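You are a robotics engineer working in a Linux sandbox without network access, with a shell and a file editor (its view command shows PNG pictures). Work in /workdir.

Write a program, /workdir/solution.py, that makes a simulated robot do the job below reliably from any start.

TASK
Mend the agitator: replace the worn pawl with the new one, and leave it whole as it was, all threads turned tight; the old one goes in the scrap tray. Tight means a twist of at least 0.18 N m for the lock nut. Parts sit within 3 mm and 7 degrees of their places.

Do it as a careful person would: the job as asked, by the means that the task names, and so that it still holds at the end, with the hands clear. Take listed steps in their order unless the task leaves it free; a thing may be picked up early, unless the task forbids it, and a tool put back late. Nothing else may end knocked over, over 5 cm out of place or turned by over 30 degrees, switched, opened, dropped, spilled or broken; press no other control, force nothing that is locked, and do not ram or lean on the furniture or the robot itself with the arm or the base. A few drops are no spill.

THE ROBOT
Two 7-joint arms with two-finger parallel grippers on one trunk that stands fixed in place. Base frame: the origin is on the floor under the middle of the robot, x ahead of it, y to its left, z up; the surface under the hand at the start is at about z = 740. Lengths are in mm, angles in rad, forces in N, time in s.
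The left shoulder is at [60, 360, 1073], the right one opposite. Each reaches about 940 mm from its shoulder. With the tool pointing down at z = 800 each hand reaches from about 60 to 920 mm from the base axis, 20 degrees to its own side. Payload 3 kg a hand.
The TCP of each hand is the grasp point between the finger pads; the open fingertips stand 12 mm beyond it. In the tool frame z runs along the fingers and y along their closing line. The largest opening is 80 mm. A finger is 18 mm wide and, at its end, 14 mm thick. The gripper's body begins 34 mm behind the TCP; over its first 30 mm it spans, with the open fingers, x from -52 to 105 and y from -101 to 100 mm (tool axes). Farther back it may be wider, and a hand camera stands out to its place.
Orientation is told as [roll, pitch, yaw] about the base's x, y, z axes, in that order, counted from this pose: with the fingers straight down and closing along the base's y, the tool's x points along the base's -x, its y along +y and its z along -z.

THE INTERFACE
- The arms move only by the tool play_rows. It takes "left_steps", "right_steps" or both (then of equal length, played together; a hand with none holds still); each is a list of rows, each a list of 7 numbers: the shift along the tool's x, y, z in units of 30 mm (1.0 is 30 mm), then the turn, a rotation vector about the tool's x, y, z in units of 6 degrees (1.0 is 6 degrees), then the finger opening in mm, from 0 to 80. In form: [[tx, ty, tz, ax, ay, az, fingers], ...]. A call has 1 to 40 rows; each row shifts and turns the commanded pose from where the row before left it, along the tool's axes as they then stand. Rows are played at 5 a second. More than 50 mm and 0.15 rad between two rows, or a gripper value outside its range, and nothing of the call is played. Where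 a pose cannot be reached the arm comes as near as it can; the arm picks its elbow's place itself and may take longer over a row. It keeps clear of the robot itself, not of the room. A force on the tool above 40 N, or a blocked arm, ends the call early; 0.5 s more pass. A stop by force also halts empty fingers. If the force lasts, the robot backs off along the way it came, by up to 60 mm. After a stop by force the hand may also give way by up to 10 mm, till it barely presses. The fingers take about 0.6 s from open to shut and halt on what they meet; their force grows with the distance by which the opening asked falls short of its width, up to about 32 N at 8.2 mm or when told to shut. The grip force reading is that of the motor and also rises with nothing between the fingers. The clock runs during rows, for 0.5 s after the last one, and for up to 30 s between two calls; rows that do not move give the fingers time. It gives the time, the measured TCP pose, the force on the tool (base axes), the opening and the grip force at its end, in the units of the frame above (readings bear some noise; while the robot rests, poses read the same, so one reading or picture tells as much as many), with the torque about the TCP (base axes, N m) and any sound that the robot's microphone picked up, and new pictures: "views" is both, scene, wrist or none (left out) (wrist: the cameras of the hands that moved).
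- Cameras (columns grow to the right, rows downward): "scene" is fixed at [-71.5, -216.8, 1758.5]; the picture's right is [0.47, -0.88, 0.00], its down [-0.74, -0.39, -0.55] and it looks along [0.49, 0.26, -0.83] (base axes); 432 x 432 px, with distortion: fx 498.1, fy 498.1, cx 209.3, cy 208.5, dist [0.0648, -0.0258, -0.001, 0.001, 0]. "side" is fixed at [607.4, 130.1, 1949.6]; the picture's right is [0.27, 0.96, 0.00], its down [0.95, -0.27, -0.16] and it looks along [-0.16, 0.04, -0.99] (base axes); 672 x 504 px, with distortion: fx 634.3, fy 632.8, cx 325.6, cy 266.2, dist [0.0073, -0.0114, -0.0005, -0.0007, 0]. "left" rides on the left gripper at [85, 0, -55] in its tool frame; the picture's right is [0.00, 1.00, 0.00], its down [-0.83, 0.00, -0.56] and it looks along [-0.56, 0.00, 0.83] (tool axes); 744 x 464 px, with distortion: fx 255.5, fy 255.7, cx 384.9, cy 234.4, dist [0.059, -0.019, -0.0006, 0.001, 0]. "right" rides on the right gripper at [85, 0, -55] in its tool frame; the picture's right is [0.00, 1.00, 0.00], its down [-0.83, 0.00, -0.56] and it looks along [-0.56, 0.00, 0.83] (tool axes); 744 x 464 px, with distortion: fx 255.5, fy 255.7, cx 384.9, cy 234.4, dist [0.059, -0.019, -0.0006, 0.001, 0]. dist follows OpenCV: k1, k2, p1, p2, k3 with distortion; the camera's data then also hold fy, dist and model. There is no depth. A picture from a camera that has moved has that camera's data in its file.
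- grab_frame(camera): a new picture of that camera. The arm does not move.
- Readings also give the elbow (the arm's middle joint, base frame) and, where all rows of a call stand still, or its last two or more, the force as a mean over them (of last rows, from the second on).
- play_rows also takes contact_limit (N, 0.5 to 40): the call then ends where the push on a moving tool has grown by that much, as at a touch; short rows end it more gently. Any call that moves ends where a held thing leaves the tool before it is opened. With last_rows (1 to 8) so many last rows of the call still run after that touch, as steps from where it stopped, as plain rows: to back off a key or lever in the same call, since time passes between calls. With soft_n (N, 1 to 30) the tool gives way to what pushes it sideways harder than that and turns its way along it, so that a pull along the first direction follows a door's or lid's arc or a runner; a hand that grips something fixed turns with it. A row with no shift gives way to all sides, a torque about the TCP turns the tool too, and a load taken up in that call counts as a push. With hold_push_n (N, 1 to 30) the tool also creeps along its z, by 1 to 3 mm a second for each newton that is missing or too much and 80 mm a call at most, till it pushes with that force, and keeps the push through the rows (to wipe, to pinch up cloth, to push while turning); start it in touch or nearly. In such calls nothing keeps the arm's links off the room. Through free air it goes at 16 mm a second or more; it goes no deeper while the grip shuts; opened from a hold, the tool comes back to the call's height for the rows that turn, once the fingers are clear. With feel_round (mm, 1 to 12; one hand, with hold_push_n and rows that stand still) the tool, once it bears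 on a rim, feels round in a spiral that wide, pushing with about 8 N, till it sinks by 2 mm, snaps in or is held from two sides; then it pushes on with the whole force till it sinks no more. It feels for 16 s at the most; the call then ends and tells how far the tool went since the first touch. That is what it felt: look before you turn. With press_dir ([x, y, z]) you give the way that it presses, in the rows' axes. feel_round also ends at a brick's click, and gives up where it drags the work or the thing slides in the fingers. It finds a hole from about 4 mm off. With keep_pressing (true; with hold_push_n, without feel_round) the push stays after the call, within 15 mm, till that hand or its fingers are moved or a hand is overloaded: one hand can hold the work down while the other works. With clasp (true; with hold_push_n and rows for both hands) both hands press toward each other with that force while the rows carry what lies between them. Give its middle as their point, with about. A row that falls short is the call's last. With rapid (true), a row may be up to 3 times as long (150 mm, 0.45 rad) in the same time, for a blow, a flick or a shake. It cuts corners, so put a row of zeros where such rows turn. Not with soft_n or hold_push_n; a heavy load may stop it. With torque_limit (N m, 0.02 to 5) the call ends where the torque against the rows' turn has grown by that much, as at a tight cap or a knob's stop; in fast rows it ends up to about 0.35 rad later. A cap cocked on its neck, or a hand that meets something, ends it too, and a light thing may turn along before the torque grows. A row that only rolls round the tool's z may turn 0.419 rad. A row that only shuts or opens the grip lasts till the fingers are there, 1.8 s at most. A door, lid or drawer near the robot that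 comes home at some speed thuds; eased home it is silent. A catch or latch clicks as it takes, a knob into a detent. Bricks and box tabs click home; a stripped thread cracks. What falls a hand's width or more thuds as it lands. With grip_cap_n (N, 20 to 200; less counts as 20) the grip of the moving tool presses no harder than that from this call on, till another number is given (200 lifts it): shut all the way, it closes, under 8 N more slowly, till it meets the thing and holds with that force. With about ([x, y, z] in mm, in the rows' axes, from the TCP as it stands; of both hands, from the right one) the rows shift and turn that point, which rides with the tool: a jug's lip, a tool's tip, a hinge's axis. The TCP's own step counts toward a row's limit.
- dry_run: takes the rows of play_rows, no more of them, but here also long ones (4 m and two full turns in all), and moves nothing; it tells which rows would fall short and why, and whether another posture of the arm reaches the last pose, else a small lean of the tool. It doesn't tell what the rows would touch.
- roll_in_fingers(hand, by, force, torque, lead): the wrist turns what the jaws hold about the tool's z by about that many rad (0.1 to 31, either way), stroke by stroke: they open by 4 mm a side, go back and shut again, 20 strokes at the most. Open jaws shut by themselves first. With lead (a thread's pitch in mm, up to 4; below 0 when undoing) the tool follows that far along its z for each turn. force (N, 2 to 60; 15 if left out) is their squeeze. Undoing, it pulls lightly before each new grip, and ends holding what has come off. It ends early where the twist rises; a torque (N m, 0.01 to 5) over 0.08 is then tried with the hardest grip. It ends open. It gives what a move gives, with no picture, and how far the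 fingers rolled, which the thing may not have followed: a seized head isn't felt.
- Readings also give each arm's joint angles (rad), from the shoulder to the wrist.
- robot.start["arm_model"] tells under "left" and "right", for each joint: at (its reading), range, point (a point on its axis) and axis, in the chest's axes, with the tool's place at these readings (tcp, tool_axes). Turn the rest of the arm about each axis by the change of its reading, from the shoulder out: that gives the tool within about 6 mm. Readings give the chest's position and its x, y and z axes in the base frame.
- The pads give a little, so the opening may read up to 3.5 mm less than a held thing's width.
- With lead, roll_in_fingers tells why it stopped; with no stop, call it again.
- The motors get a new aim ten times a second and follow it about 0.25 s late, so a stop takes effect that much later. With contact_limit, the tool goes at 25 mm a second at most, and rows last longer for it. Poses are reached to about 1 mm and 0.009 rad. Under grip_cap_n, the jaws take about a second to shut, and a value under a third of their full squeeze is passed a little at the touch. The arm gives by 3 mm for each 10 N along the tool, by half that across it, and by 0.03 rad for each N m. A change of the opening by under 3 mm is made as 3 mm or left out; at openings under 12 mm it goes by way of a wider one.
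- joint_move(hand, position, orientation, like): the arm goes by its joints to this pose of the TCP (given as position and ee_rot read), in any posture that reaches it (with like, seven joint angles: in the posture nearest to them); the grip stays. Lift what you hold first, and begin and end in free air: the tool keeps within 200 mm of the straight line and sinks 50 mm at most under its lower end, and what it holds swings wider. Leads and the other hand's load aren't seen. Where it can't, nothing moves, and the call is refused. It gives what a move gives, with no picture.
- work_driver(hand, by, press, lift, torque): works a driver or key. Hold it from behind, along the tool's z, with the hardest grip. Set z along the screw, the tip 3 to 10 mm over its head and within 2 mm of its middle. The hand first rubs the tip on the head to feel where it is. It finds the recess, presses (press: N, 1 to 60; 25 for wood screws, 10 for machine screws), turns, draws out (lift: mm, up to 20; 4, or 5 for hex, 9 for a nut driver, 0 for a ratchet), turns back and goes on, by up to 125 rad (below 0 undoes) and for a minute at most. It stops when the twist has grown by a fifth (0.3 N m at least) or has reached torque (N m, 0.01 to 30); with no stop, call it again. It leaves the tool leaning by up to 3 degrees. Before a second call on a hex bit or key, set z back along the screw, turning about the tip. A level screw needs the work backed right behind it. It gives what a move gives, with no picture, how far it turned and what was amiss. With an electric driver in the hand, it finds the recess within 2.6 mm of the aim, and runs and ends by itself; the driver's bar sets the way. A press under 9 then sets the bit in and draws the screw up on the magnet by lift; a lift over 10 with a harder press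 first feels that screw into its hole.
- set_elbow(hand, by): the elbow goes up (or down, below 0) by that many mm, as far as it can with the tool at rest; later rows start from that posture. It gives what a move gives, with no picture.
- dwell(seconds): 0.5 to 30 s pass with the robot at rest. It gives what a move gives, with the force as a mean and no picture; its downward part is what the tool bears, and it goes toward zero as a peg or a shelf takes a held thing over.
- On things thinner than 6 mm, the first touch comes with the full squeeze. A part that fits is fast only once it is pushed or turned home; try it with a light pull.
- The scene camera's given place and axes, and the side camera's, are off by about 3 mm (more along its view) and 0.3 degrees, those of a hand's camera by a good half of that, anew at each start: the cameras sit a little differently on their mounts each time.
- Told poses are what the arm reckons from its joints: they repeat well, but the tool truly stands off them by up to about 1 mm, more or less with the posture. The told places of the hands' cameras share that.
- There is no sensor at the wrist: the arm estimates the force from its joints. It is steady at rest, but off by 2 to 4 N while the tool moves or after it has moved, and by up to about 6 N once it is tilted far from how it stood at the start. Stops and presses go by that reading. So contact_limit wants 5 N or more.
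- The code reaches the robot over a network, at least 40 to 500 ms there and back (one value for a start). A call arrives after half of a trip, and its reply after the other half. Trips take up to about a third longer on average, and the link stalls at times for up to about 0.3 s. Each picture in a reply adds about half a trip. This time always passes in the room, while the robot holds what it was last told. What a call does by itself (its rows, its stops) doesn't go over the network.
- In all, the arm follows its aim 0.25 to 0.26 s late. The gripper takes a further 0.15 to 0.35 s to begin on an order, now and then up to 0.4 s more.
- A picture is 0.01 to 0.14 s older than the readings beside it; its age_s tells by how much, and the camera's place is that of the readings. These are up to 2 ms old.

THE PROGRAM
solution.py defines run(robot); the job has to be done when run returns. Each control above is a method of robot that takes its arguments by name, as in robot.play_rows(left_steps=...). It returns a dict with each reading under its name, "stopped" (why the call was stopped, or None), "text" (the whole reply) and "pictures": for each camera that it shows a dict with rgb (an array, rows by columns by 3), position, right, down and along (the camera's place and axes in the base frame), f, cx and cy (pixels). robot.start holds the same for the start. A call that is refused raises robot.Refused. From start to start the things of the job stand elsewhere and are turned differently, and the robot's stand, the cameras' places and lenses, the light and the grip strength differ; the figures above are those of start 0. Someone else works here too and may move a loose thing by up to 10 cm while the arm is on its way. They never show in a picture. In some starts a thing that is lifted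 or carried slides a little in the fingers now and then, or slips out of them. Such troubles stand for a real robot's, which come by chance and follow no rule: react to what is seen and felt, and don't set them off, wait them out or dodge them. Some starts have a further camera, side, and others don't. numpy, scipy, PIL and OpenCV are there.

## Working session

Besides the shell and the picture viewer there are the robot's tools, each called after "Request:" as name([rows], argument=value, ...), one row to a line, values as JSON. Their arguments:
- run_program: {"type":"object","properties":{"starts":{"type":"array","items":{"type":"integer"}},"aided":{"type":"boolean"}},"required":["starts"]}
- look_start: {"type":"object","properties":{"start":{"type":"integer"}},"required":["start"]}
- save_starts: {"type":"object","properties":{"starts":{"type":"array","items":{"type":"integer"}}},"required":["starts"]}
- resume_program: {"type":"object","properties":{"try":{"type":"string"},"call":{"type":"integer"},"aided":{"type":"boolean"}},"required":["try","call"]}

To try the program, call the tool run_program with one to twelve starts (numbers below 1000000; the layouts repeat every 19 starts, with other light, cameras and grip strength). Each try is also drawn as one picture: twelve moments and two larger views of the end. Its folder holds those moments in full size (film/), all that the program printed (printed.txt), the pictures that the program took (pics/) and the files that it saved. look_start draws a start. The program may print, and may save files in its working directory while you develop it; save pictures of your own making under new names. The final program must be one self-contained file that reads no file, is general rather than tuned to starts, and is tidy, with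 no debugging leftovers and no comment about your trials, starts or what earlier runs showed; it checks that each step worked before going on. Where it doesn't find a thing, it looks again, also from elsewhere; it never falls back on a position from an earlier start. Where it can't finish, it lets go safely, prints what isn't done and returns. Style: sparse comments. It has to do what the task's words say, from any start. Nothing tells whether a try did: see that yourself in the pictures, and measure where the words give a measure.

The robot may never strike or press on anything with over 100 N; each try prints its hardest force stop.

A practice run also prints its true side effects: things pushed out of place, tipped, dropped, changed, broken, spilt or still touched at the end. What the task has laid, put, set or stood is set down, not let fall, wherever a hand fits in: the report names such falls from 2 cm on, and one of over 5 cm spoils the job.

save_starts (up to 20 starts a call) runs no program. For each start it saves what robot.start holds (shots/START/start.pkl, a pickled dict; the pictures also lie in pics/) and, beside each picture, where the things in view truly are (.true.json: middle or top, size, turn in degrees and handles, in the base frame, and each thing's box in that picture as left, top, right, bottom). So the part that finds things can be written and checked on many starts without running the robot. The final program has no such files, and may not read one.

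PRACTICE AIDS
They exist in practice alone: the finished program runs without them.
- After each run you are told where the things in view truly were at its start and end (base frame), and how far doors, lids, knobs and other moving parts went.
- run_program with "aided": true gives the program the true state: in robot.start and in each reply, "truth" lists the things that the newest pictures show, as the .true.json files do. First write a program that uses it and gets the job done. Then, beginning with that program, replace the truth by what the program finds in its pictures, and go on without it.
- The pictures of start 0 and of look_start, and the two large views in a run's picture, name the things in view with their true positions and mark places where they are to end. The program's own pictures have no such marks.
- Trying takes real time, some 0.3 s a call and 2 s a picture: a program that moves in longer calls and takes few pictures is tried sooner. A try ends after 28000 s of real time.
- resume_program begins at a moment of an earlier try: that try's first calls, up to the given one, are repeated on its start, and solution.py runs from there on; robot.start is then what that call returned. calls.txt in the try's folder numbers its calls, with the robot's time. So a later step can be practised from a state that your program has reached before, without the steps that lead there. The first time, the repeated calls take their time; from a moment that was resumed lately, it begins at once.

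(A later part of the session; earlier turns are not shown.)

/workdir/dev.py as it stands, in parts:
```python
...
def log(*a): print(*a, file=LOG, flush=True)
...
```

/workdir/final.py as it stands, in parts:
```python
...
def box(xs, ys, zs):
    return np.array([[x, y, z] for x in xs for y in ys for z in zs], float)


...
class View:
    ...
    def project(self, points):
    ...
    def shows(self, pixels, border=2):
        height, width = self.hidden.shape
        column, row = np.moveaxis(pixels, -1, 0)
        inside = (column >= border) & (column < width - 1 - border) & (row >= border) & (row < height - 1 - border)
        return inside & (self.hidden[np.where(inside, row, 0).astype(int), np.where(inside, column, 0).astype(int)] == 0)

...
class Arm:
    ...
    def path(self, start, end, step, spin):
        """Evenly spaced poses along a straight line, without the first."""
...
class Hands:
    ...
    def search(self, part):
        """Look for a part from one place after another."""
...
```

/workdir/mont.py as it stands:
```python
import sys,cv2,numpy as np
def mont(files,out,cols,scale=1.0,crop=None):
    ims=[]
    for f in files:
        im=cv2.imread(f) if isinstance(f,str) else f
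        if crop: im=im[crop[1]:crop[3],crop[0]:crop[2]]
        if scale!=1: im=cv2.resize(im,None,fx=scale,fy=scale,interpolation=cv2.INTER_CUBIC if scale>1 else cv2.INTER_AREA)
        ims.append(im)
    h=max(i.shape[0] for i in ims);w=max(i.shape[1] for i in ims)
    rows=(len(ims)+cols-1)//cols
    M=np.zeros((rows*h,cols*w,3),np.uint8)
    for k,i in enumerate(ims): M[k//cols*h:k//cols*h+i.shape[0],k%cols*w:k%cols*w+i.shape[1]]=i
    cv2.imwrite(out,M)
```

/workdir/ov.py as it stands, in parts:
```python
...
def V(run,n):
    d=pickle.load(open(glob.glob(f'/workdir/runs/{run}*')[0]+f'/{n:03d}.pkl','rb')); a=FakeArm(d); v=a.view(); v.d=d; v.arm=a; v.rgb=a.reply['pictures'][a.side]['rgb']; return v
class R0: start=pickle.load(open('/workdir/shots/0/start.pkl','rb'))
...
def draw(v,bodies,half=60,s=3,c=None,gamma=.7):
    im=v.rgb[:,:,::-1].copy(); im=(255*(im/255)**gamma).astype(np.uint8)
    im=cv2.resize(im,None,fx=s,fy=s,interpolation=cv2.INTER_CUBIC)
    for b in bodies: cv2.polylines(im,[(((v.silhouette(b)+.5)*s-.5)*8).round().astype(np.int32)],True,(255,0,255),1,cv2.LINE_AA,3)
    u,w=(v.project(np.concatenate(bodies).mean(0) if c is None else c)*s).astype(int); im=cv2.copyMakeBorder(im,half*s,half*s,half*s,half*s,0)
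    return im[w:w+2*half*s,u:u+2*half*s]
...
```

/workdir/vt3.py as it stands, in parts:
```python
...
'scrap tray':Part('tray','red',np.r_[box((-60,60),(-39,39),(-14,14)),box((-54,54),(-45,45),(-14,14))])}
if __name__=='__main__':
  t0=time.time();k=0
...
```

Request:
run_program(starts=[2,3,4,6,11,12,13,15,17,21,22,23], aided=true)

```text
start 2: the program ran to its end; ended at 479 s after 175 calls; force stops 0; side effects: ag pawl worn on the floor; ag nut on the floor; ag pawl worn was dropped, not set down; picture: runs/020_start2/film.png
truly, at the start (base frame, mm): new pawl middle [460.0, 172.0, 748.0], turned -27.0 degrees; agitator auger middle [660.0, 260.0, 883.0], turned -90.0 degrees; softener cap middle [660.0, 260.0, 952.0], turned -90.0 degrees; scrap tray top [684.0, 23.0, 744.0], turned -17.0 degrees; scrap tray middle [684.0, 23.0, 754.0], turned -17.0 degrees
truly, at the end (base frame, mm):

start 3: the program ran to its end; ended at 490 s after 162 calls; force stops 0; side effects: ag auger on the floor; ag cup on the floor; ag pawl worn was dropped, not set down; picture: runs/020_start3/film.png
truly, at the start (base frame, mm): new pawl middle [575.0, 1.0, 748.0], turned 112.0 degrees; agitator auger middle [560.0, 160.0, 883.0], turned -90.0 degrees; softener cap middle [560.0, 160.0, 952.0], turned -90.0 degrees; scrap tray top [503.0, -96.0, 744.0], turned -84.0 degrees; scrap tray middle [503.0, -96.0, 754.0], turned -84.0 degrees
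truly, at the end (base frame, mm): new pawl middle [526.0, -73.0, 755.0], turned 86.0 degrees; ratchet pawl middle [560.0, 134.0, 858.0], turned -90.0 degrees; ratchet pawl middle [586.0, 160.0, 858.0], turned 0.0 degrees; ratchet pawl middle [560.0, 186.0, 858.0], turned 90.0 degrees; pawl retainer middle [495.0, 370.0, 750.0], turned 79.0 degrees; agitator auger middle [-530.0, 783.0, 44.0], turned -176.0 degrees; lock nut middle [427.0, 393.0, 748.0], turned -15.0 degrees; softener cap middle [-526.0, 374.0, 29.0], turned 36.0 degrees; worn pawl middle [330.0, 201.0, 748.0], turned 156.0 degrees; scrap tray top [503.0, -96.0, 744.0], turned -84.0 degrees; scrap tray middle [503.0, -96.0, 754.0], turned -84.0 degrees; agitator base middle [560.0, 160.0, 847.0], turned -90.0 degrees

start 4: the program ran to its end; ended at 66 s after 37 calls; force stops 0; side effects: none; picture: runs/020_start4/film.png
truly, at the start (base frame, mm): new pawl middle [427.0, -99.0, 748.0], turned 122.0 degrees; agitator auger middle [610.0, 210.0, 883.0], turned -90.0 degrees; softener cap middle [610.0, 210.0, 952.0], turned -90.0 degrees; scrap tray top [677.0, -43.0, 744.0], turned 119.0 degrees; scrap tray middle [677.0, -43.0, 754.0], turned 119.0 degrees
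truly, at the end (base frame, mm): new pawl middle [427.0, -99.0, 748.0], turned 122.0 degrees; agitator auger middle [610.0, 210.0, 883.0], turned -90.0 degrees; lock nut middle [610.0, 210.0, 937.0], turned -90.0 degrees; softener cap middle [806.0, 149.0, 769.0], turned 179.0 degrees; scrap tray top [677.0, -43.0, 744.0], turned 119.0 degrees; agitator base middle [610.0, 210.0, 847.0], turned -90.0 degrees; scrap tray middle [677.0, -43.0, 754.0], turned 119.0 degrees
CRASH get to {np.round(position)}")
<run_path>.Failed: the left hand could not get to [ 821.  161. 1100.]

start 6: the program ran to its end; ended at 481 s after 166 calls; force stops 0; side effects: ag pawl worn on the floor; ag pawl worn was dropped, not set down; picture: runs/020_start6/film.png
truly, at the start (base frame, mm): new pawl middle [580.0, 107.0, 748.0], turned -48.0 degrees; agitator auger middle [610.0, 260.0, 883.0], turned -90.0 degrees; softener cap middle [610.0, 260.0, 952.0], turned -90.0 degrees; scrap tray top [590.0, -93.0, 744.0], turned -2.0 degrees; agitator base middle [610.0, 260.0, 847.0], turned -90.0 degrees
truly, at the end (base frame, mm): new pawl middle [553.0, 106.0, 748.0], turned -39.0 degrees; ratchet pawl middle [610.0, 234.0, 858.0], turned -90.0 degrees; ratchet pawl middle [636.0, 260.0, 858.0], turned 0.0 degrees; ratchet pawl middle [610.0, 286.0, 858.0], turned 90.0 degrees; pawl retainer middle [547.0, 383.0, 756.0], turned -102.0 degrees; agitator auger middle [587.0, 536.0, 782.0], turned 27.0 degrees; lock nut middle [504.0, 385.0, 753.0], turned 32.0 degrees; softener cap middle [563.0, 824.0, 769.0], turned -152.0 degrees; scrap tray top [590.0, -93.0, 744.0], turned -2.0 degrees; agitator base middle [610.0, 260.0, 847.0], turned -90.0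 degrees; scrap tray middle [590.0, -93.0, 754.0], turned -2.0 degrees

start 11: the program ran to its end; ended at 532 s after 176 calls; force stops 0; side effects: ag auger on the floor; ag pawl worn was dropped, not set down; picture: runs/020_start11/film.png
truly, at the start (base frame, mm): new pawl middle [461.0, -107.0, 748.0], turned -176.0 degrees; agitator auger middle [610.0, 210.0, 883.0], turned -90.0 degrees; softener cap middle [610.0, 210.0, 952.0], turned -90.0 degrees; scrap tray top [725.0, -8.0, 744.0], turned -167.0 degrees; scrap tray middle [725.0, -8.0, 754.0], turned -167.0 degrees
truly, at the end (base frame, mm): new pawl middle [551.0, 15.0, 748.0], turned 179.0 degrees; ratchet pawl middle [610.0, 184.0, 858.0], turned -90.0 degrees; ratchet pawl middle [636.0, 210.0, 858.0], turned 0.0 degrees; ratchet pawl middle [610.0, 236.0, 858.0], turned 90.0 degrees; pawl retainer middle [467.0, 315.0, 754.0], turned -85.0 degrees; agitator auger middle [-405.0, -531.0, 42.0], turned -117.0 degrees; lock nut middle [605.0, 469.0, 754.0], turned 16.0 degrees; softener cap middle [666.0, 406.0, 770.0], turned 118.0 degrees; worn pawl middle [432.0, 145.0, 746.0], turned 155.0 degrees; scrap tray top [725.0, -8.0, 744.0], turned -167.0 degrees; agitator base middle [610.0, 210.0, 847.0], turned -90.0 degrees; scrap tray middle [725.0, -8.0, 754.0], turned -167.0 degrees

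start 12: the program ran to its end; ended at 494 s after 177 calls; force stops 0; side effects: ag auger on the floor; ag cup on the floor; ag pawl worn was dropped, not set down; picture: runs/020_start12/film.png
truly, at the start (base frame, mm): new pawl middle [400.0, 72.0, 748.0], turned -169.0 degrees; agitator auger middle [560.0, 110.0, 883.0], turned -90.0 degrees; softener cap middle [560.0, 110.0, 952.0], turned -90.0 degrees; scrap tray top [561.0, -195.0, 744.0], turned -99.0 degrees; scrap tray middle [561.0, -195.0, 754.0], turned -99.0 degrees; agitator base middle [560.0, 110.0, 847.0], turned -90.0 degrees
truly, at the end (base frame, mm): new pawl middle [503.0, -136.0, 746.0], turned -162.0 degrees; ratchet pawl middle [560.0, 84.0, 858.0], turned -90.0 degrees; ratchet pawl middle [586.0, 110.0, 858.0], turned 0.0 degrees; ratchet pawl middle [560.0, 137.0, 858.0], turned 90.0 degrees; pawl retainer middle [656.0, 476.0, 754.0], turned -57.0 degrees; agitator auger middle [431.0, -156.0, 42.0], turned -63.0 degrees; lock nut middle [756.0, 318.0, 751.0], turned 71.0 degrees; softener cap middle [319.0, 277.0, 29.0], turned -89.0 degrees; worn pawl middle [390.0, -18.0, 746.0], turned -71.0 degrees; scrap tray top [561.0, -195.0, 744.0], turned -99.0 degrees; agitator base middle [560.0, 110.0, 847.0], turned -90.0 degrees; scrap tray middle [561.0, -195.0, 754.0], turned -99.0 degrees

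start 13: the program ran to its end; ended at 485 s after 171 calls; force stops 0; side effects: ag pawl worn on the floor; ag auger on the floor; ag pawl worn was dropped, not set down; picture: runs/020_start13/film.png
truly, at the start (base frame, mm): new pawl middle [672.0, -68.0, 748.0], turned 157.0 degrees; agitator auger middle [660.0, 260.0, 883.0], turned -90.0 degrees; softener cap middle [660.0, 260.0, 952.0], turned -90.0 degrees; scrap tray top [609.0, 76.0, 744.0], turned -169.0 degrees
truly, at the end (base frame, mm): new pawl middle [651.0, 73.0, 750.0], turned 119.0 degrees; ratchet pawl middle [660.0, 234.0, 858.0], turned -90.0 degrees; ratchet pawl middle [686.0, 260.0, 858.0], turned 0.0 degrees; ratchet pawl middle [660.0, 285.0, 860.0], turned 90.0 degrees; pawl retainer middle [577.0, 527.0, 750.0], turned -19.0 degrees; agitator auger middle [-326.0, 578.0, 42.0], turned 100.0 degrees; lock nut middle [570.0, 463.0, 748.0], turned 25.0 degrees; softener cap middle [684.0, 410.0, 770.0], turned 45.0 degrees; scrap tray top [609.0, 76.0, 744.0], turned -169.0 degrees; agitator base middle [660.0, 260.0, 847.0], turned -90.0 degrees; scrap tray middle [609.0, 76.0, 754.0], turned -169.0 degrees

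start 15: the program ran to its end; ended at 383 s after 117 calls; force stops 0; side effects: none; picture: runs/020_start15/film.png
truly, at the start (base frame, mm): new pawl middle [580.0, -94.0, 748.0], turned -115.0 degrees; agitator auger middle [660.0, 210.0, 883.0], turned -90.0 degrees; softener cap middle [660.0, 210.0, 952.0], turned -90.0 degrees; scrap tray top [678.0, -56.0, 744.0], turned -81.0 degrees
truly, at the end (base frame, mm): new pawl middle [580.0, -94.0, 748.0], turned -115.0 degrees; ratchet pawl middle [660.0, 184.0, 858.0], turned -90.0 degrees; ratchet pawl middle [686.0, 210.0, 858.0], turned 0.0 degrees; ratchet pawl middle [659.0, 237.0, 859.0], turned 90.0 degrees; pawl retainer middle [836.0, 410.0, 750.0], turned 135.0 degrees; agitator auger middle [702.0, 590.0, 786.0], turned 92.0 degrees; lock nut middle [575.0, 368.0, 748.0], turned -119.0 degrees; softener cap middle [506.0, 366.0, 770.0], turned -90.0 degrees; worn pawl middle [634.0, 210.0, 858.0], turned -180.0 degrees; scrap tray top [678.0, -56.0, 744.0], turned -81.0 degrees; leaflet middle [960.0, 542.0, 873.0], turned -86.0 degrees; agitator base middle [660.0, 210.0, 847.0], turned -90.0 degrees
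CRASH get to {np.round(position)}")
<run_path>.Failed: the left hand could not get to [ 846.  388. 1100.]

start 17: the program ran to its end; ended at 381 s after 100 calls; force stops 1, the hardest at 40 N; side effects: ag auger is still touched; picture: runs/020_start17/film.png
truly, at the start (base frame, mm): new pawl middle [338.0, -19.0, 748.0], turned -95.0 degrees; agitator auger middle [510.0, 160.0, 883.0], turned -90.0 degrees; softener cap middle [510.0, 160.0, 952.0], turned -90.0 degrees; scrap tray top [515.0, -64.0, 744.0], turned -170.0 degrees; scrap tray middle [515.0, -64.0, 754.0], turned -170.0 degrees; leaflet middle [780.0, 552.0, 873.0], turned -83.0 degrees
truly, at the end (base frame, mm): new pawl middle [338.0, -19.0, 748.0], turned -95.0 degrees; ratchet pawl middle [510.0, 134.0, 858.0], turned -90.0 degrees; pawl retainer middle [510.0, 159.0, 877.0], turned -90.0 degrees; agitator auger middle [493.0, 181.0, 928.0], turned -111.0 degrees; lock nut middle [432.0, 334.0, 754.0], turned -35.0 degrees; softener cap middle [309.0, 395.0, 769.0], turned 175.0 degrees; worn pawl middle [484.0, 159.0, 858.0], turned -180.0 degrees; scrap tray top [515.0, -64.0, 744.0], turned -170.0 degrees; agitator base middle [510.0, 160.0, 847.0], turned -90.0 degrees; scrap tray middle [515.0, -64.0, 754.0], turned -170.0 degrees
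CRASH ot get to {np.round(position)}")
<run_path>.Failed: the left hand could not get to [510. 163. 918.]

start 21: the program ran to its end; ended at 430 s after 149 calls; force stops 0; side effects: ag cup on the floor; ag pawl worn was dropped, not set down; picture: runs/020_start21/film.png
truly, at the start (base frame, mm): new pawl middle [460.0, 172.0, 748.0], turned -27.0 degrees; agitator auger middle [660.0, 260.0, 883.0], turned -90.0 degrees; softener cap middle [660.0, 260.0, 952.0], turned -90.0 degrees; scrap tray top [684.0, 23.0, 744.0], turned -17.0 degrees; scrap tray middle [684.0, 23.0, 754.0], turned -17.0 degrees
truly, at the end (base frame, mm): new pawl middle [460.0, 172.0, 748.0], turned -27.0 degrees; ratchet pawl middle [660.0, 234.0, 858.0], turned -90.0 degrees; ratchet pawl middle [686.0, 260.0, 858.0], turned 0.0 degrees; ratchet pawl middle [659.0, 286.0, 858.0], turned 90.0 degrees; pawl retainer middle [595.0, 445.0, 750.0], turned 57.0 degrees; agitator auger middle [646.0, 504.0, 786.0], turned -86.0 degrees; lock nut middle [753.0, 487.0, 754.0], turned 3.0 degrees; softener cap middle [316.0, 975.0, 29.0], turned 110.0 degrees; worn pawl middle [477.0, 220.0, 746.0], turned -60.0 degrees; scrap tray top [684.0, 23.0, 744.0], turned -17.0 degrees; agitator base middle [660.0, 260.0, 847.0], turned -90.0 degrees
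CRASH se Failed(f"no hand can get at the {part.name}")
<run_path>.Failed: no hand can get at the new pawl

start 22: the program ran to its end; ended at 439 s after 152 calls; force stops 0; side effects: ag cup on the floor; ag pawl worn was dropped, not set down; picture: runs/020_start22/film.png
truly, at the start (base frame, mm): new pawl middle [575.0, 0.0, 748.0], turned 112.0 degrees; agitator auger middle [560.0, 160.0, 883.0], turned -90.0 degrees; softener cap middle [560.0, 160.0, 952.0], turned -90.0 degrees; scrap tray top [503.0, -96.0, 744.0], turned -84.0 degrees
truly, at the end (base frame, mm):

start 23: the program ran to its end; ended at 455 s after 160 calls; force stops 0; side effects: ag cup on the floor; ag pawl worn was dropped, not set down; picture: runs/020_start23/film.png
truly, at the start (base frame, mm): new pawl middle [427.0, -99.0, 748.0], turned 122.0 degrees; agitator auger middle [610.0, 210.0, 883.0], turned -90.0 degrees; softener cap middle [610.0, 210.0, 952.0], turned -90.0 degrees; scrap tray top [677.0, -43.0, 744.0], turned 119.0 degrees; scrap tray middle [677.0, -43.0, 754.0], turned 119.0 degrees
truly, at the end (base frame, mm):
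```

```bash
cd /workdir; grep -H "^DROP" runs/020*/log.txt | sed 's/runs.020_start//; s/.log.txt:DROP//; s/rel=//; s/  */ /g' | sort -s -k2,2 | cut -c1-110
```

```text
11 auger r= 15 from z=320 -> R=1257 [-1015.2 -741.4 -698. ] tilt=117 pics 22
12 auger r= 70 from z=319 -> R=295 [-128.9 -265.4 -698. ] tilt=117 pics 20
13 auger r= 50 from z=319 -> R=1036 [-986.4 317.6 -698. ] tilt=117 pics 22
15 auger r= 50 from z=319 -> R=382 [ 42. 379.8 46. ] tilt=180 pics 22
17 auger r= 30 from z=319 -> R=27 [-17.6 20. 188. ] tilt=40 pics 22
2 auger r= 50 from z=319 -> R=282 [-47. 278.2 42. ] tilt=117 pics 22
21 auger r=140 from z=319 -> R=244 [-13.9 243.3 46. ] tilt=0 pics 20
22 auger r= 15 from z=319 -> unseen pics 18
23 auger r= 70 from z=320 -> unseen pics 18
3 auger r= 50 from z=320 -> R=1255 [-1089.7 622.6 -696. ] tilt=120 pics 22
6 auger r= 4 from z=319 -> R=277 [-23. 276.3 42. ] tilt=117 pics 20
11 cap r= 15 from z=277 -> R=203 [ 55.6 195.4 30. ] tilt=180 pics 8
12 cap r= 70 from z=277 -> R=293 [-240.9 167.5 -711. ] tilt=90 pics 8
13 cap r= 30 from z=278 -> R=151 [ 23.6 149.4 30. ] tilt=180 pics 8
15 cap r= 15 from z=277 -> R=203 [-132.1 153.6 30. ] tilt=0 pics 8
17 cap r= 70 from z=277 -> R=214 [-68.8 203. 29. ] tilt=90 pics 8
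2 cap r= 15 from z=277 -> R=301 [ 41. 298. 30.] tilt=0 pics 8
21 cap r= 30 from z=276 -> R=794 [-343.9 715.4 -711. ] tilt=90 pics 8
22 cap r= 15 from z=277 -> unseen pics 8
23 cap r= 90 from z=278 -> R=251 [ 84.1 -236.7 -711. ] tilt=90 pics 8
3 cap r=140 from z=277 -> R=283 [-103.8 263.6 29. ] tilt=90 pics 8
4 cap r=140 from z=277 -> R=206 [196.4 -61. 29. ] tilt=90 pics 8
6 cap r= 50 from z=277 -> R=566 [-47.1 564. 29. ] tilt=90 pics 8
11 lock nut r= 30 from z=247 -> R=259 [ -5.2 258.6 14. ] tilt=90 pics 15
12 lock nut r= 15 from z=247 -> R=286 [195.1 208.6 11. ] tilt=180 pics 13
13 lock nut r= 4 from z=247 -> R=222 [-90.4 202.6 8. ] tilt=180 pics 15
15 lock nut r=140 from z=247 -> R=179 [-85. 157.8 8. ] tilt=0 pics 15
17 lock nut r= 50 from z=247 -> R=190 [-77.6 174. 14. ] tilt=90 pics 15
2 lock nut r= 90 from z=247 -> R=119 [-65. 100.2 16. ] tilt=2 pics 15
21 lock nut r= 50 from z=247 -> R=246 [ 93.1 227.3 14. ] tilt=90 pics 13
22 lock nut r= 30 from z=247 -> unseen pics 13
23 lock nut r= 4 from z=247 -> unseen pics 13
3 lock nut r= 70 from z=247 -> R=268 [-132.7 232.6 8. ] tilt=0 pics 15
6 lock nut r= 15 from z=246 -> R=163 [-106. 124.3 13. ] tilt=157 pics 13
11 new pawl r= 30 from z=145 -> R=204 [ -59.4 -195.1 8. ] tilt=0 pics 38
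12 new pawl r= 70 from z=145 -> R=252 [ -57.3 -245.3 6. ] tilt=90 pics 36
13 new pawl r= 30 from z=145 -> R=188 [ -10.4 -187.3 10. ] tilt=90 pics 35
2 new pawl r= 4 from z=145 -> unseen pics 37
22 new pawl r= 30 from z=145 -> unseen pics 32
23 new pawl r= 50 from z=145 -> unseen pics 30
3 new pawl r= 70 from z=145 -> R=236 [ -34. -233.1 15. ] tilt=90 pics 40
6 new pawl r= 4 from z=145 -> R=164 [ -57.5 -153.7 8. ] tilt=0 pics 35
11 retainer r=140 from z=256 -> R=178 [-143.4 104.9 14. ] tilt=8 pics 27
12 retainer r= 4 from z=254 -> R=379 [ 95.7 366.7 14. ] tilt=140 pics 25
13 retainer r= 4 from z=255 -> R=280 [-84.4 266.7 10. ] tilt=0 pics 27
15 retainer r= 15 from z=255 -> R=266 [176.1 199.8 10. ] tilt=180 pics 27
2 retainer r= 70 from z=255 -> R=204 [-109. 172.7 10. ] tilt=0 pics 29
21 retainer r= 15 from z=255 -> R=197 [-65.2 186. 10. ] tilt=0 pics 27
22 retainer r= 90 from z=255 -> unseen pics 23
23 retainer r= 70 from z=254 -> unseen pics 23
3 retainer r= 90 from z=255 -> R=220 [-65. 209.9 10. ] tilt=180 pics 27
6 retainer r= 70 from z=254 -> R=139 [-63.5 123.3 16. ] tilt=13 pics 27
11 worn pawl r=140 from z=156 -> R=190 [-178.4 -65.1 6. ] tilt=90 pics 32
12 worn pawl r= 30 from z=156 -> R=213 [-170.3 -127.3 6. ] tilt=90 pics 28
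13 worn pawl r= 70 from z=156 -> unseen pics 32
2 worn pawl r= 50 from z=156 -> unseen pics 34
21 worn pawl r= 90 from z=156 -> R=187 [-183.2 -39. 6. ] tilt=90 pics 32
22 worn pawl r= 90 from z=155 -> unseen pics 26
23 worn pawl r= 30 from z=156 -> unseen pics 26
3 worn pawl r= 50 from z=156 -> R=234 [-230. 40.9 8. ] tilt=0 pics 32
6 worn pawl r= 30 from z=156 -> unseen pics 32
```

```bash
cd /workdir && cat > cases.py <<'E'
from ov import *
import re
NAMES = {'cap': 'softener cap', 'lock nut': 'lock nut', 'auger': 'agitator auger', 'retainer': 'pawl retainer', 'worn pawl': 'worn pawl', 'new pawl': 'new pawl'}
CASES=[]
for f in sorted(glob.glob('/workdir/runs/020*/log.txt')):
    run=f.split('/')[-2]
    for l in open(f):
        m=re.match(r'DROP (.*?) +r=.*R=(\d+) rel=\[(.*)\] tilt=(\d+) pics (\d+)',l)
        if m and int(m[2])<330 and float(m[3].split()[2])>0 and os.path.exists(f[:-7]+f'{int(m[5])+4:03d}.pkl'): CASES.append((run+'/',m[1],int(m[4]),int(m[5])))
if __name__=='__main__':
    ims=[]
    for run,name,tilt,n in sorted(CASES,key=lambda c:c[1:3]):
        if name not in sys.argv[1:]: continue
        for k in (3,):
            v=V(run,n+k); t=v.d['truth'][NAMES[name]]; c=np.array(t[0])
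            h={'cap':50,'auger':70,'retainer':40}.get(name,25)
            if not v.shows(v.project(c)): continue
            im=cv2.resize(draw(v,[c+box((0,),(0,),(0,))],half=h,s=2,gamma=.7),(240,240),interpolation=cv2.INTER_CUBIC); cv2.putText(im,f'{run[9:]}{n} t{tilt}',(3,16),0,.55,(0,255,255),1); ims.append(im)
    mont(ims,'v/a.png',6,1)
E
sed -i "s#glob.glob(f'/workdir/runs/{run}\*')\[0\]#(f'/workdir/runs/{run}' if os.path.isdir(f'/workdir/runs/{run}') else glob.glob(f'/workdir/runs/{run}*')[0])#" ov.py; python cases.py cap "lock nut" retainer auger
```

```text
(no output)
```

View /workdir/v/a.png

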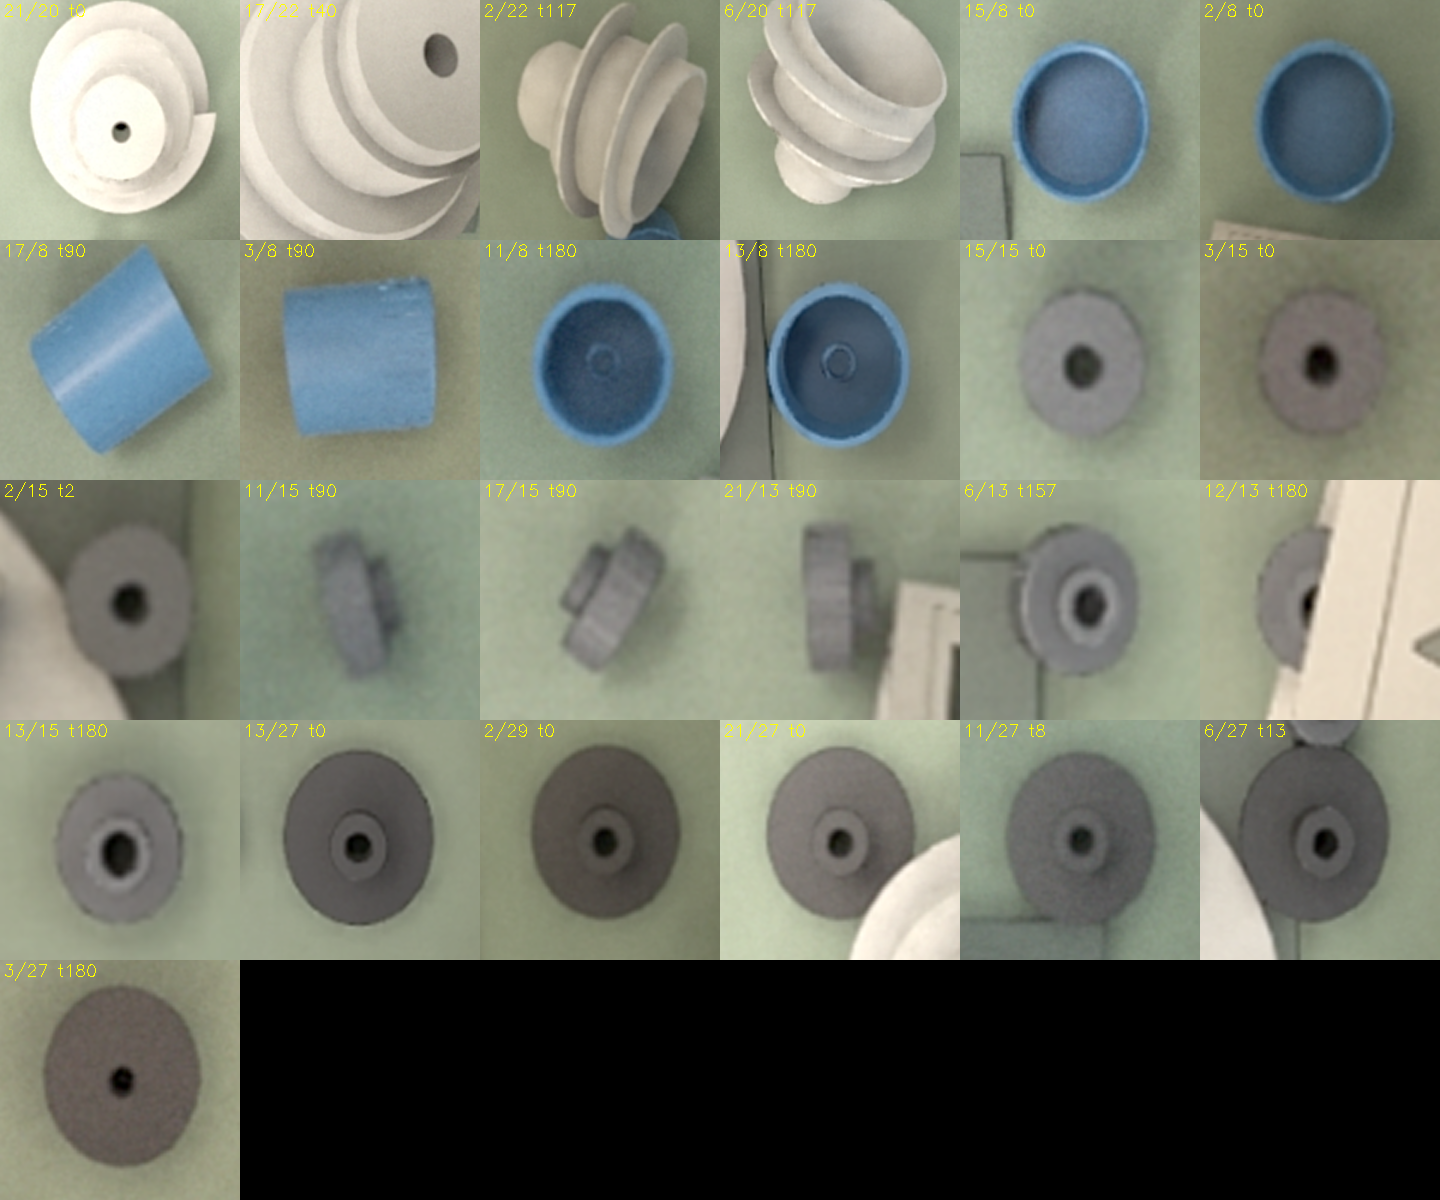

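```bash
cd /workdir && cat > moves.py <<'E'
import glob,re,sys,numpy as np
for f in sorted(sum([glob.glob(f'runs/{r}*/log.txt') for r in sys.argv[1:]],[])):
    last={}; held=None; t=''
    for l in open(f):
        m=re.match(r'\s+#\d+ (\d+)s',l)
        if m: t=m[1]
        m=re.match(r'\s+truth (.*?) \[(.*?)\] (\S+) (\d+)',l)
        if m:
            p=np.array(eval(m[2])); q=last.get(m[1])
            if q is not None and abs(p[2]-q[0][2])<2 and np.hypot(*(p-q[0])[:2])>2.9: print(f[5:-8],t,m[1],q[0],'->',p,'yaw',q[1],m[3])
            last[m[1]]=(p,m[3])
E
python moves.py 018 019 | cut -c1-150; grep -h "feel_round" runs/01[89]*/log.txt | sed 's/.*since the first touch://; s/; the commanded.*//' | cut -c1-170
```

```text
019_start8 323 softener cap [719. 481. 770.] -> [720. 490. 770.] yaw -90.0 -87.0
 [-0.1, 1.3, -1.7] | stopped in row 5 (left hand): it sank and bears again, or is held from two sides
 [-1.4, 0.5, 0.2] | stopped in row 5 (left hand): it sank and bears again, or is held from two sides
 [-1.0, 0.1, -42.1] | stopped in row 5 (left hand): it sank and bears again, or is held from two sides
 [-1.7, 0.2, 0.2] | stopped in row 5 (left hand): it sank and bears again, or is held from two sides
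 [0.1, -1.3, 0.0] | stopped in row 5 (right hand): it sank and bears again, or is held from two sides
 [-0.2, 1.2, 0.0] | stopped in row 5 (right hand): it sank and bears again, or is held from two sides
 [0.2, -0.9, 0.0] | stopped in row 5 (right hand): it sank and bears again, or is held from two sides
 [-1.9, 0.0, 0.1] | stopped in row 5 (left hand): it sank and bears again, or is held from two sides
 [-1.9, 0.5, -0.3] | stopped in row 5 (left hand): it sank and bears again, or is held from two sides
 [-1.8, 0.4, 0.1] | stopped in row 5 (left hand): it sank and bears again, or is held from two sides
 [-1.2, 1.1, 0.1] | stopped in row 5 (left hand): it sank and bears again, or is held from two sides
 [1.3, 0.3, 0.0] | stopped in row 5 (left hand): it sank and bears again, or is held from two sides
```

```bash
cd /workdir && grep "truth agitator auger\|truth pawl retainer\|track\|put_on_table" runs/019_start14/log.txt | cut -c1-120; grep -B3 -A3 "42.1\]" runs/01[89]*/log.txt | cut -c1-200 | sed 's/runs.//; s/.log.txt//'; grep -h "^\* track" runs/01[89]*/log.txt | grep ERR | awk '{print}' | python -c "
import sys,re
for l in sys.stdin:
    e=[float(x) for x in re.search(r'ERR \[(.*)\]',l).group(1).split()]
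    if max(map(abs,e))>5: print(l,end='')"; grep -h "roll\|snap" runs/01[89]*/log.txt | grep -v "lead': -" | sed 's/F\[.*\] {/{/; s/{.*}//; s/; the commanded.*//; s/  */ /g' | cut -c1-190 | head -40
```

```text
      truth agitator auger [560.0, 110.0, 883.0] -90.0 0
* track scrap tray table [ 494.6 -201.3  754. ] yaw 130 ERR [ 1.6 -3.3  0. ] -178
* track new pawl table [398.8 108.4 748.5] yaw 130 ERR [-1.2 -1.6  0.5] 3
* put_on_table DONE [] t=55.1 (0.1cpu)
* put_on_table DONE [] t=271.5 (0.1cpu)
      truth agitator auger [481.0, 569.0, 832.0] -90.0 0
* put_on_table DONE [] t=304.4 (0.1cpu)
      truth pawl retainer [560.0, 110.0, 877.0] -90.0 0
      truth agitator auger [482.0, 569.0, 786.0] -90.0 0
      truth pawl retainer [659.0, 600.0, 795.0] -90.0 0
* put_on_table DONE [] t=345.3 (0.6cpu)
      truth pawl retainer [659.0, 600.0, 750.0] -90.0 0
* track retainer table [509.9 549.3 750. ] yaw 0 ERR [-149.1  -50.7    0. ] 90
* track auger table [508.8 670.9 786. ] yaw -0 ERR [ 26.8 101.9   0. ] 90
* put_on_table DONE [] t=421.6 (0.2cpu)
* track auger table [483.6 571.  786. ] yaw -0 ERR [1.6 2.  0. ] 90
* track retainer table [659.4 600.8 750. ] yaw 0 ERR [0.4 0.8 0. ] 90
018_start5-  #66 283s l play [609.4 210.5 922.7] y-0 l0 w80.0 F[ 1.  -0.2 -0.2] q[ 0.1  0.3  0.1  2.1 -0.1  0.7  0.3] {'contact_limit': 6} 
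018_start5-  #67 285s l play [609.4 210.4 922.8] y-0 l0 w55.6 F[ 1.  -0.6 -0.2] q[ 0.1  0.3  0.1  2.1 -0.1  0.7  0.3]  
018_start5-* close_on True [-0.3 -0.  40.3] (0.0cpu)
018_start5:  #68 288s l play [609.7 210.4 942.1] y-0 l0 w55.6 F[ 0.   0.2 -2.8] q[ 0.1  0.2  0.1  2.1 -0.   0.8  0.3]  
018_start5-  #69 291s l play [ 610.1  210.6 1054.5] y-0 l0 w55.6 F[ 0.3  0.1 -4.3] q[ 0.1  0.1  0.1  2.  -0.   1.   0.3]  
018_start5-  #71 293s l play [ 609.9  210.9 1094.5] y-0 l0 w55.6 F[ 0.6 -0.3 -3.1] q[ 0.1  0.   0.1  1.9 -0.   1.1  0.3]  
018_start5-  #72 297s l play [598.  659.9 870.8] y0 l0 w55.6 F[ 0.1 -1.2 -2.2] q[-0.4  0.5 -0.2  2.   0.1  0.7 -0.6]  
--
018_start6-  #208 518s l play [ 609.8  259.9 1047.6] y-0 l-0 w55.7 F[-0.8  1.4  0. ] q[-0.1  0.1  0.3  2.1 -0.   1.   0.2]  
018_start6-  #209 525s l play [610.4 259.1 962.4] y-0 l-0 w55.7 F[-0.5  1.4  1. ] q[-0.1  0.2  0.3  2.2 -0.1  0.8  0.2] {'contact_limit': 6} stopped in row 30 (left hand): the force on th
018_start6-  #210 526s l play [610.4 259.1 962.4] y-0 l-0 w55.7 F[-0.4  1.5  1. ] q[-0.1  0.2  0.3  2.2 -0.1  0.8  0.2] {'contact_limit': 6} stopped in row 3 (left hand): the force on the
018_start6:  #211 532s l play [609.2 259.3 920.7] y0 l-0 w55.7 F[-1.   0.8  1.1] q[-0.1  0.2  0.2  2.2 -0.1  0.7  0.3] {'hold_push_n': 10, 'feel_round': 4} the left tool went since the fi
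018_start6-* insert DONE ['auger'] t=532.0 (0.2cpu)
018_start6-  #212 534s l play [609.3 259.3 920.7] y0 l-0 w79.9 F[-0.6  0.7  0.2] q[-0.1  0.2  0.2  2.2 -0.1  0.7  0.3]  
018_start6-  #213 535s l play [610.3 259.9 960.4] y-0 l0 w79.9 F[-0.6  1.1  0.2] q[-0.1  0.2  0.3  2.2 -0.1  0.8  0.2]  
--
018_start9-* inspect True left yaw 0 lean 0 lock nut seat [610.  160.4 936. ] yaw 0 ERR [ 0.   0.4 -1. ] 90 (0.1cpu)
018_start9-  #36 72s l play [609.9 160.1 949.5] y-0 l0 w53.6 F[-0.3  1.7  0.4] q[ 0.3  0.3  0.1  2.1 -0.   0.8  0.4]  
018_start9-  #37 74s l play [609.7 160.6 942.3] y0 l0 w53.6 F[0.8 1.2 0.4] q[ 0.3  0.3  0.1  2.1 -0.   0.8  0.4] {'contact_limit': 6} 
018_start9:  #38 76s l play [609.8 160.4 942.1] y0 l0 w29.1 F[ 1.1  0.2 -0.3] q[ 0.3  0.3  0.1  2.1 -0.   0.8  0.4]  
018_start9-* close_on True [-0.2 -0.   6.1] (0.0cpu)
018_start9-  #39 140s l roll [609.7 159.9 944.6] y81 l0 w45.3 F[0.8 1.4 0.9] q[ 0.4  0.3 -0.1  2.1  0.   0.8  1.7] {'by': -20, 'force': 30, 'lead': -1.25, 'torque': 1.0} fingers rolled: -
018_start9-  #40 203s l roll [609.8 160.8 947.2] y81 l-0 w45.3 F[ 0.5  0.3 -0.5] q[ 0.4  0.3 -0.1  2.1  0.   0.8  1.8] {'by': -20, 'force': 30, 'lead': -1.25} fingers rolled: -12.566 | st
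--
019_start14-* inspect True left yaw 0 lean 0 lock nut seat [560.5 110.3 936. ] yaw 0 ERR [ 0.5  0.3 -1. ] 90 (0.1cpu)
019_start14-  #35 64s l play [560.4 110.2 949.7] y-0 l0 w53.7 F[ 0.7 -0.6 -0.1] q[ 0.3  0.2  0.1  2.2 -0.   0.8  0.5]  
019_start14-  #36 66s l play [560.8 110.  942.9] y-0 l0 w53.7 F[-0.2  0.3  0.7] q[ 0.3  0.2  0.1  2.2 -0.   0.8  0.5] {'contact_limit': 6} 
019_start14:  #37 68s l play [560.9 110.8 942.1] y0 l0 w29.3 F[ 0.8  2.3 -1.4] q[ 0.3  0.2  0.1  2.2 -0.   0.8  0.5]  
019_start14-* close_on True [ 0.4 -0.   6.1] (0.0cpu)
019_start14-  #38 131s l roll [560.4 110.6 945.3] y71 l-0 w45.3 F[ 1.  -0.2 -1.5] q[ 0.4  0.2  0.   2.2 -0.   0.8  1.7] {'by': -20, 'force': 30, 'lead': -1.25, 'torque': 1.0} fingers roll
019_start14-  #39 193s l roll [560.2 110.2 949.1] y71 l-1 w45.3 F[ 0.  -0.6 -1.4] q[ 0.4  0.2  0.1  2.2 -0.   0.8  1.7] {'by': -20, 'force': 30, 'lead': -1.25} fingers rolled: -12.566 | s
--
019_start2-  #64 279s l play [660.  260.8 921.9] y0 l0 w80.0 F[1.5 2.6 0.4] q[ 0.1  0.4  0.   2.  -0.   0.8  0.2] {'contact_limit': 6} 
019_start2-  #65 281s l play [660.  260.8 922.1] y0 l0 w55.6 F[1.4 2.9 0.2] q[ 0.1  0.4  0.   2.  -0.   0.8  0.2]  
019_start2-* close_on True [ 0.1  0.  39.9] (0.0cpu)
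019_start2:  #66 284s l play [659.7 261.  942.1] y0 l0 w55.6 F[ 0.   1.1 -2. ] q[ 0.1  0.3  0.   2.  -0.   0.8  0.2]  
019_start2-  #67 287s l play [ 659.9  260.2 1054.1] y0 l0 w55.6 F[-1.3  0.6 -3. ] q[ 0.1  0.2  0.   1.9 -0.   1.1  0.2]  
019_start2-  #69 288s l play [ 660.   260.8 1093.7] y0 l0 w55.6 F[ 0.3  0.8 -2.7] q[ 0.1  0.2  0.   1.8 -0.   1.2  0.2]  
019_start2-  #70 293s l play [660.9 779.6 871.7] y0 l-0 w55.6 F[ 1.1  0.6 -0.5] q[-0.5  0.8 -0.2  1.4  0.1  1.  -0.7]  
--
019_start7-* measure True pics [9, 10] match 0.91 lock nut seat [659.8 309.9 936.3] yaw 0 ERR [-0.2 -0.1 -0.7] 90 (0.0cpu)
019_start7-* inspect True left yaw 0 lean 0 lock nut seat [659.8 309.9 936.3] yaw 0 ERR [-0.2 -0.1 -0.7] 90 (0.2cpu)
019_start7-  #36 58s l play [660.1 309.7 950.9] y-0 l0 w53.6 F[0.  0.7 1.2] q[ 0.1  0.3 -0.1  2.   0.   0.8  0.1]  
019_start7:  #37 60s l play [659.1 309.8 942.1] y0 l0 w53.6 F[ 2.4 -0.4  0.7] q[ 0.1  0.3 -0.1  2.   0.   0.8  0.1] {'contact_limit': 6} 
019_start7-  #38 62s l play [659.4 309.7 942.2] y0 l-0 w29.2 F[ 2.  -0.4  0. ] q[ 0.1  0.3 -0.1  2.   0.   0.8  0.1]  
019_start7-* close_on True [-0.4  0.   5.9] (0.0cpu)
019_start7-  #39 125s l roll [660.  310.2 944.9] y101 l-0 w45.3 F[0.2 0.7 0. ] q[ 0.3  0.3 -0.2  2.   0.1  0.9  1.8] {'by': -20, 'force': 30, 'lead': -1.25, 'torque': 1.0} fingers rolled:
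--
019_start9-  #36 74s l play [609.6 160.5 949.9] y-0 l0 w53.6 F[0.2 1.  0.8] q[ 0.3  0.3  0.1  2.1 -0.   0.8  0.4]  
019_start9-  #37 75s l play [610.  160.4 951.9] y0 l0 w53.6 F[ 2.8 -0.1  1. ] q[ 0.3  0.3  0.1  2.1 -0.   0.8  0.4]  
019_start9-  #38 76s l play [610.2 160.1 949.1] y-0 l0 w53.6 F[1.1 1.  0.2] q[ 0.3  0.3  0.1  2.1 -0.   0.8  0.4]  
019_start9:  #39 78s l play [610.6 160.6 942.1] y-0 l0 w53.6 F[0.6 1.8 0.7] q[ 0.3  0.3  0.1  2.1 -0.   0.8  0.4] {'contact_limit': 6} 
019_start9:  #40 80s l play [610.7 160.3 942.1] y0 l0 w29.1 F[0.1 1.9 1.2] q[ 0.3  0.3  0.1  2.1 -0.   0.8  0.4]  
019_start9-* close_on True [0.6 0.  6.5] (0.0cpu)
019_start9-  #41 144s l roll [609.7 160.1 944.6] y80 l-0 w45.3 F[ 0.8  2.  -0.5] q[ 0.4  0.3 -0.1  2.1  0.   0.8  1.7] {'by': -20, 'force': 30, 'lead': -1.25, 'torque': 1.0} fingers rolle
019_start9-  #42 207s l roll [609.7 160.9 947.3] y81 l-1 w45.3 F[1.1 0.  0.2] q[ 0.4  0.3 -0.1  2.1  0.   0.8  1.8] {'by': -20, 'force': 30, 'lead': -1.25} fingers rolled: -12.566 | strok
* track scrap tray table [ 650.2 -124.4  754. ] yaw 70 ERR [ 1.2 -6.4  0. ] -178
* track new pawl table [566.2 -65.6 748.5] yaw 0 ERR [ 1.2 -6.6  0.5] -7
* track scrap tray table [ 824.  -111.3  754. ] yaw 160 ERR [ 1.  -5.3  0. ] -6
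* track new pawl table [676.9 -76.1 748.5] yaw 150 ERR [ 4.9 -8.1  0.5] -7
* track scrap tray table [612.3  69.4 754. ] yaw 10 ERR [ 3.3 -6.6  0. ] 179
* track retainer table [509.9 549.3 750. ] yaw 0 ERR [-149.1  -50.7    0. ] 90
* track auger table [508.8 670.9 786. ] yaw -0 ERR [ 26.8 101.9   0. ] 90
 #236 619s l roll [610.1 210. 946.1] y120 l-0 w44.3 fingers rolled: 19.897 | strokes: 7
 #237 684s l roll [609.9 210. 943.3] y119 l0 w44.3 fingers rolled: 15.708 | strokes: 6
 #238 710s l roll [610. 210. 943.] y-175 l-0 w44.3 fingers rolled: 2.845 | strokes: 3 | stopped: the twist at the wrist rose to the torque asked for
 #238 629s l roll [610. 259.8 947.7] y103 l0 w45.3 fingers rolled: 10.367 | strokes: 8
 #239 693s l roll [610.1 260.4 944.2] y122 l-0 w44.2 fingers rolled: 15.359 | strokes: 6
 #240 762s l roll [609.6 259.7 941.9] y-163 l-0 w44.0 fingers rolled: 11.729 | strokes: 7 | stopped: the twist at the wrist rose to the torque asked for
 #265 800s l play [610.6 259.9 964.5] y0 l-0 w57.6 heard: snap
 #223 619s l roll [660.4 260.7 946.8] y130 l0 w45.6 fingers rolled: 19.722 | strokes: 7
 #224 684s l roll [660.3 261. 943.8] y129 l1 w45.6 fingers rolled: 15.708 | strokes: 6
 #225 719s l roll [660.7 261. 943.2] y-165 l0 w46.0 fingers rolled: 2.374 | strokes: 4 | stopped: the twist at the wrist rose to the torque asked for
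 #255 764s l play [660.7 260.9 965. ] y0 l-0 w57.6 heard: snap
 #230 617s l roll [659.8 260.7 944.3] y129 l-0 w45.6 fingers rolled: 19.722 | strokes: 7
 #231 682s l roll [659.7 260.7 942.3] y128 l-1 w45.6 fingers rolled: 15.708 | strokes: 6
 #232 710s l roll [659.8 260.8 941.8] y171 l-0 w45.2 fingers rolled: 2.845 | strokes: 3 | stopped: the twist at the wrist rose to the torque asked for
 #257 745s l play [659.7 260.8 963.9] y-0 l-0 w56.0 heard: snap
 #242 646s l roll [559.6 161.2 944.3] y109 l-0 w45.5 fingers rolled: 20.071 | strokes: 7
 #243 712s l roll [559.7 160.8 941.1] y108 l-1 w45.5 fingers rolled: 15.708 | strokes: 6
 #244 739s l roll [560. 160.7 941.3] y159 l-0 w45.8 fingers rolled: 2.601 | strokes: 3 | stopped: the twist at the wrist rose to the torque asked for
 #268 780s l play [560.7 160.8 959.7] y-0 l-0 w57.6 heard: snap
 #240 725s l roll [609.7 160.3 946.3] y119 l0 w45.6 fingers rolled: 19.897 | strokes: 7
 #241 789s l roll [609.6 160.2 943.8] y120 l1 w45.6 fingers rolled: 15.708 | strokes: 6
 #242 817s l roll [609.2 160.5 943.6] y167 l1 w45.6 fingers rolled: 2.845 | strokes: 3 | stopped: the twist at the wrist rose to the torque asked for
 #269 867s l play [610.2 160.2 963.8] y0 l-1 w57.7 heard: snap
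```

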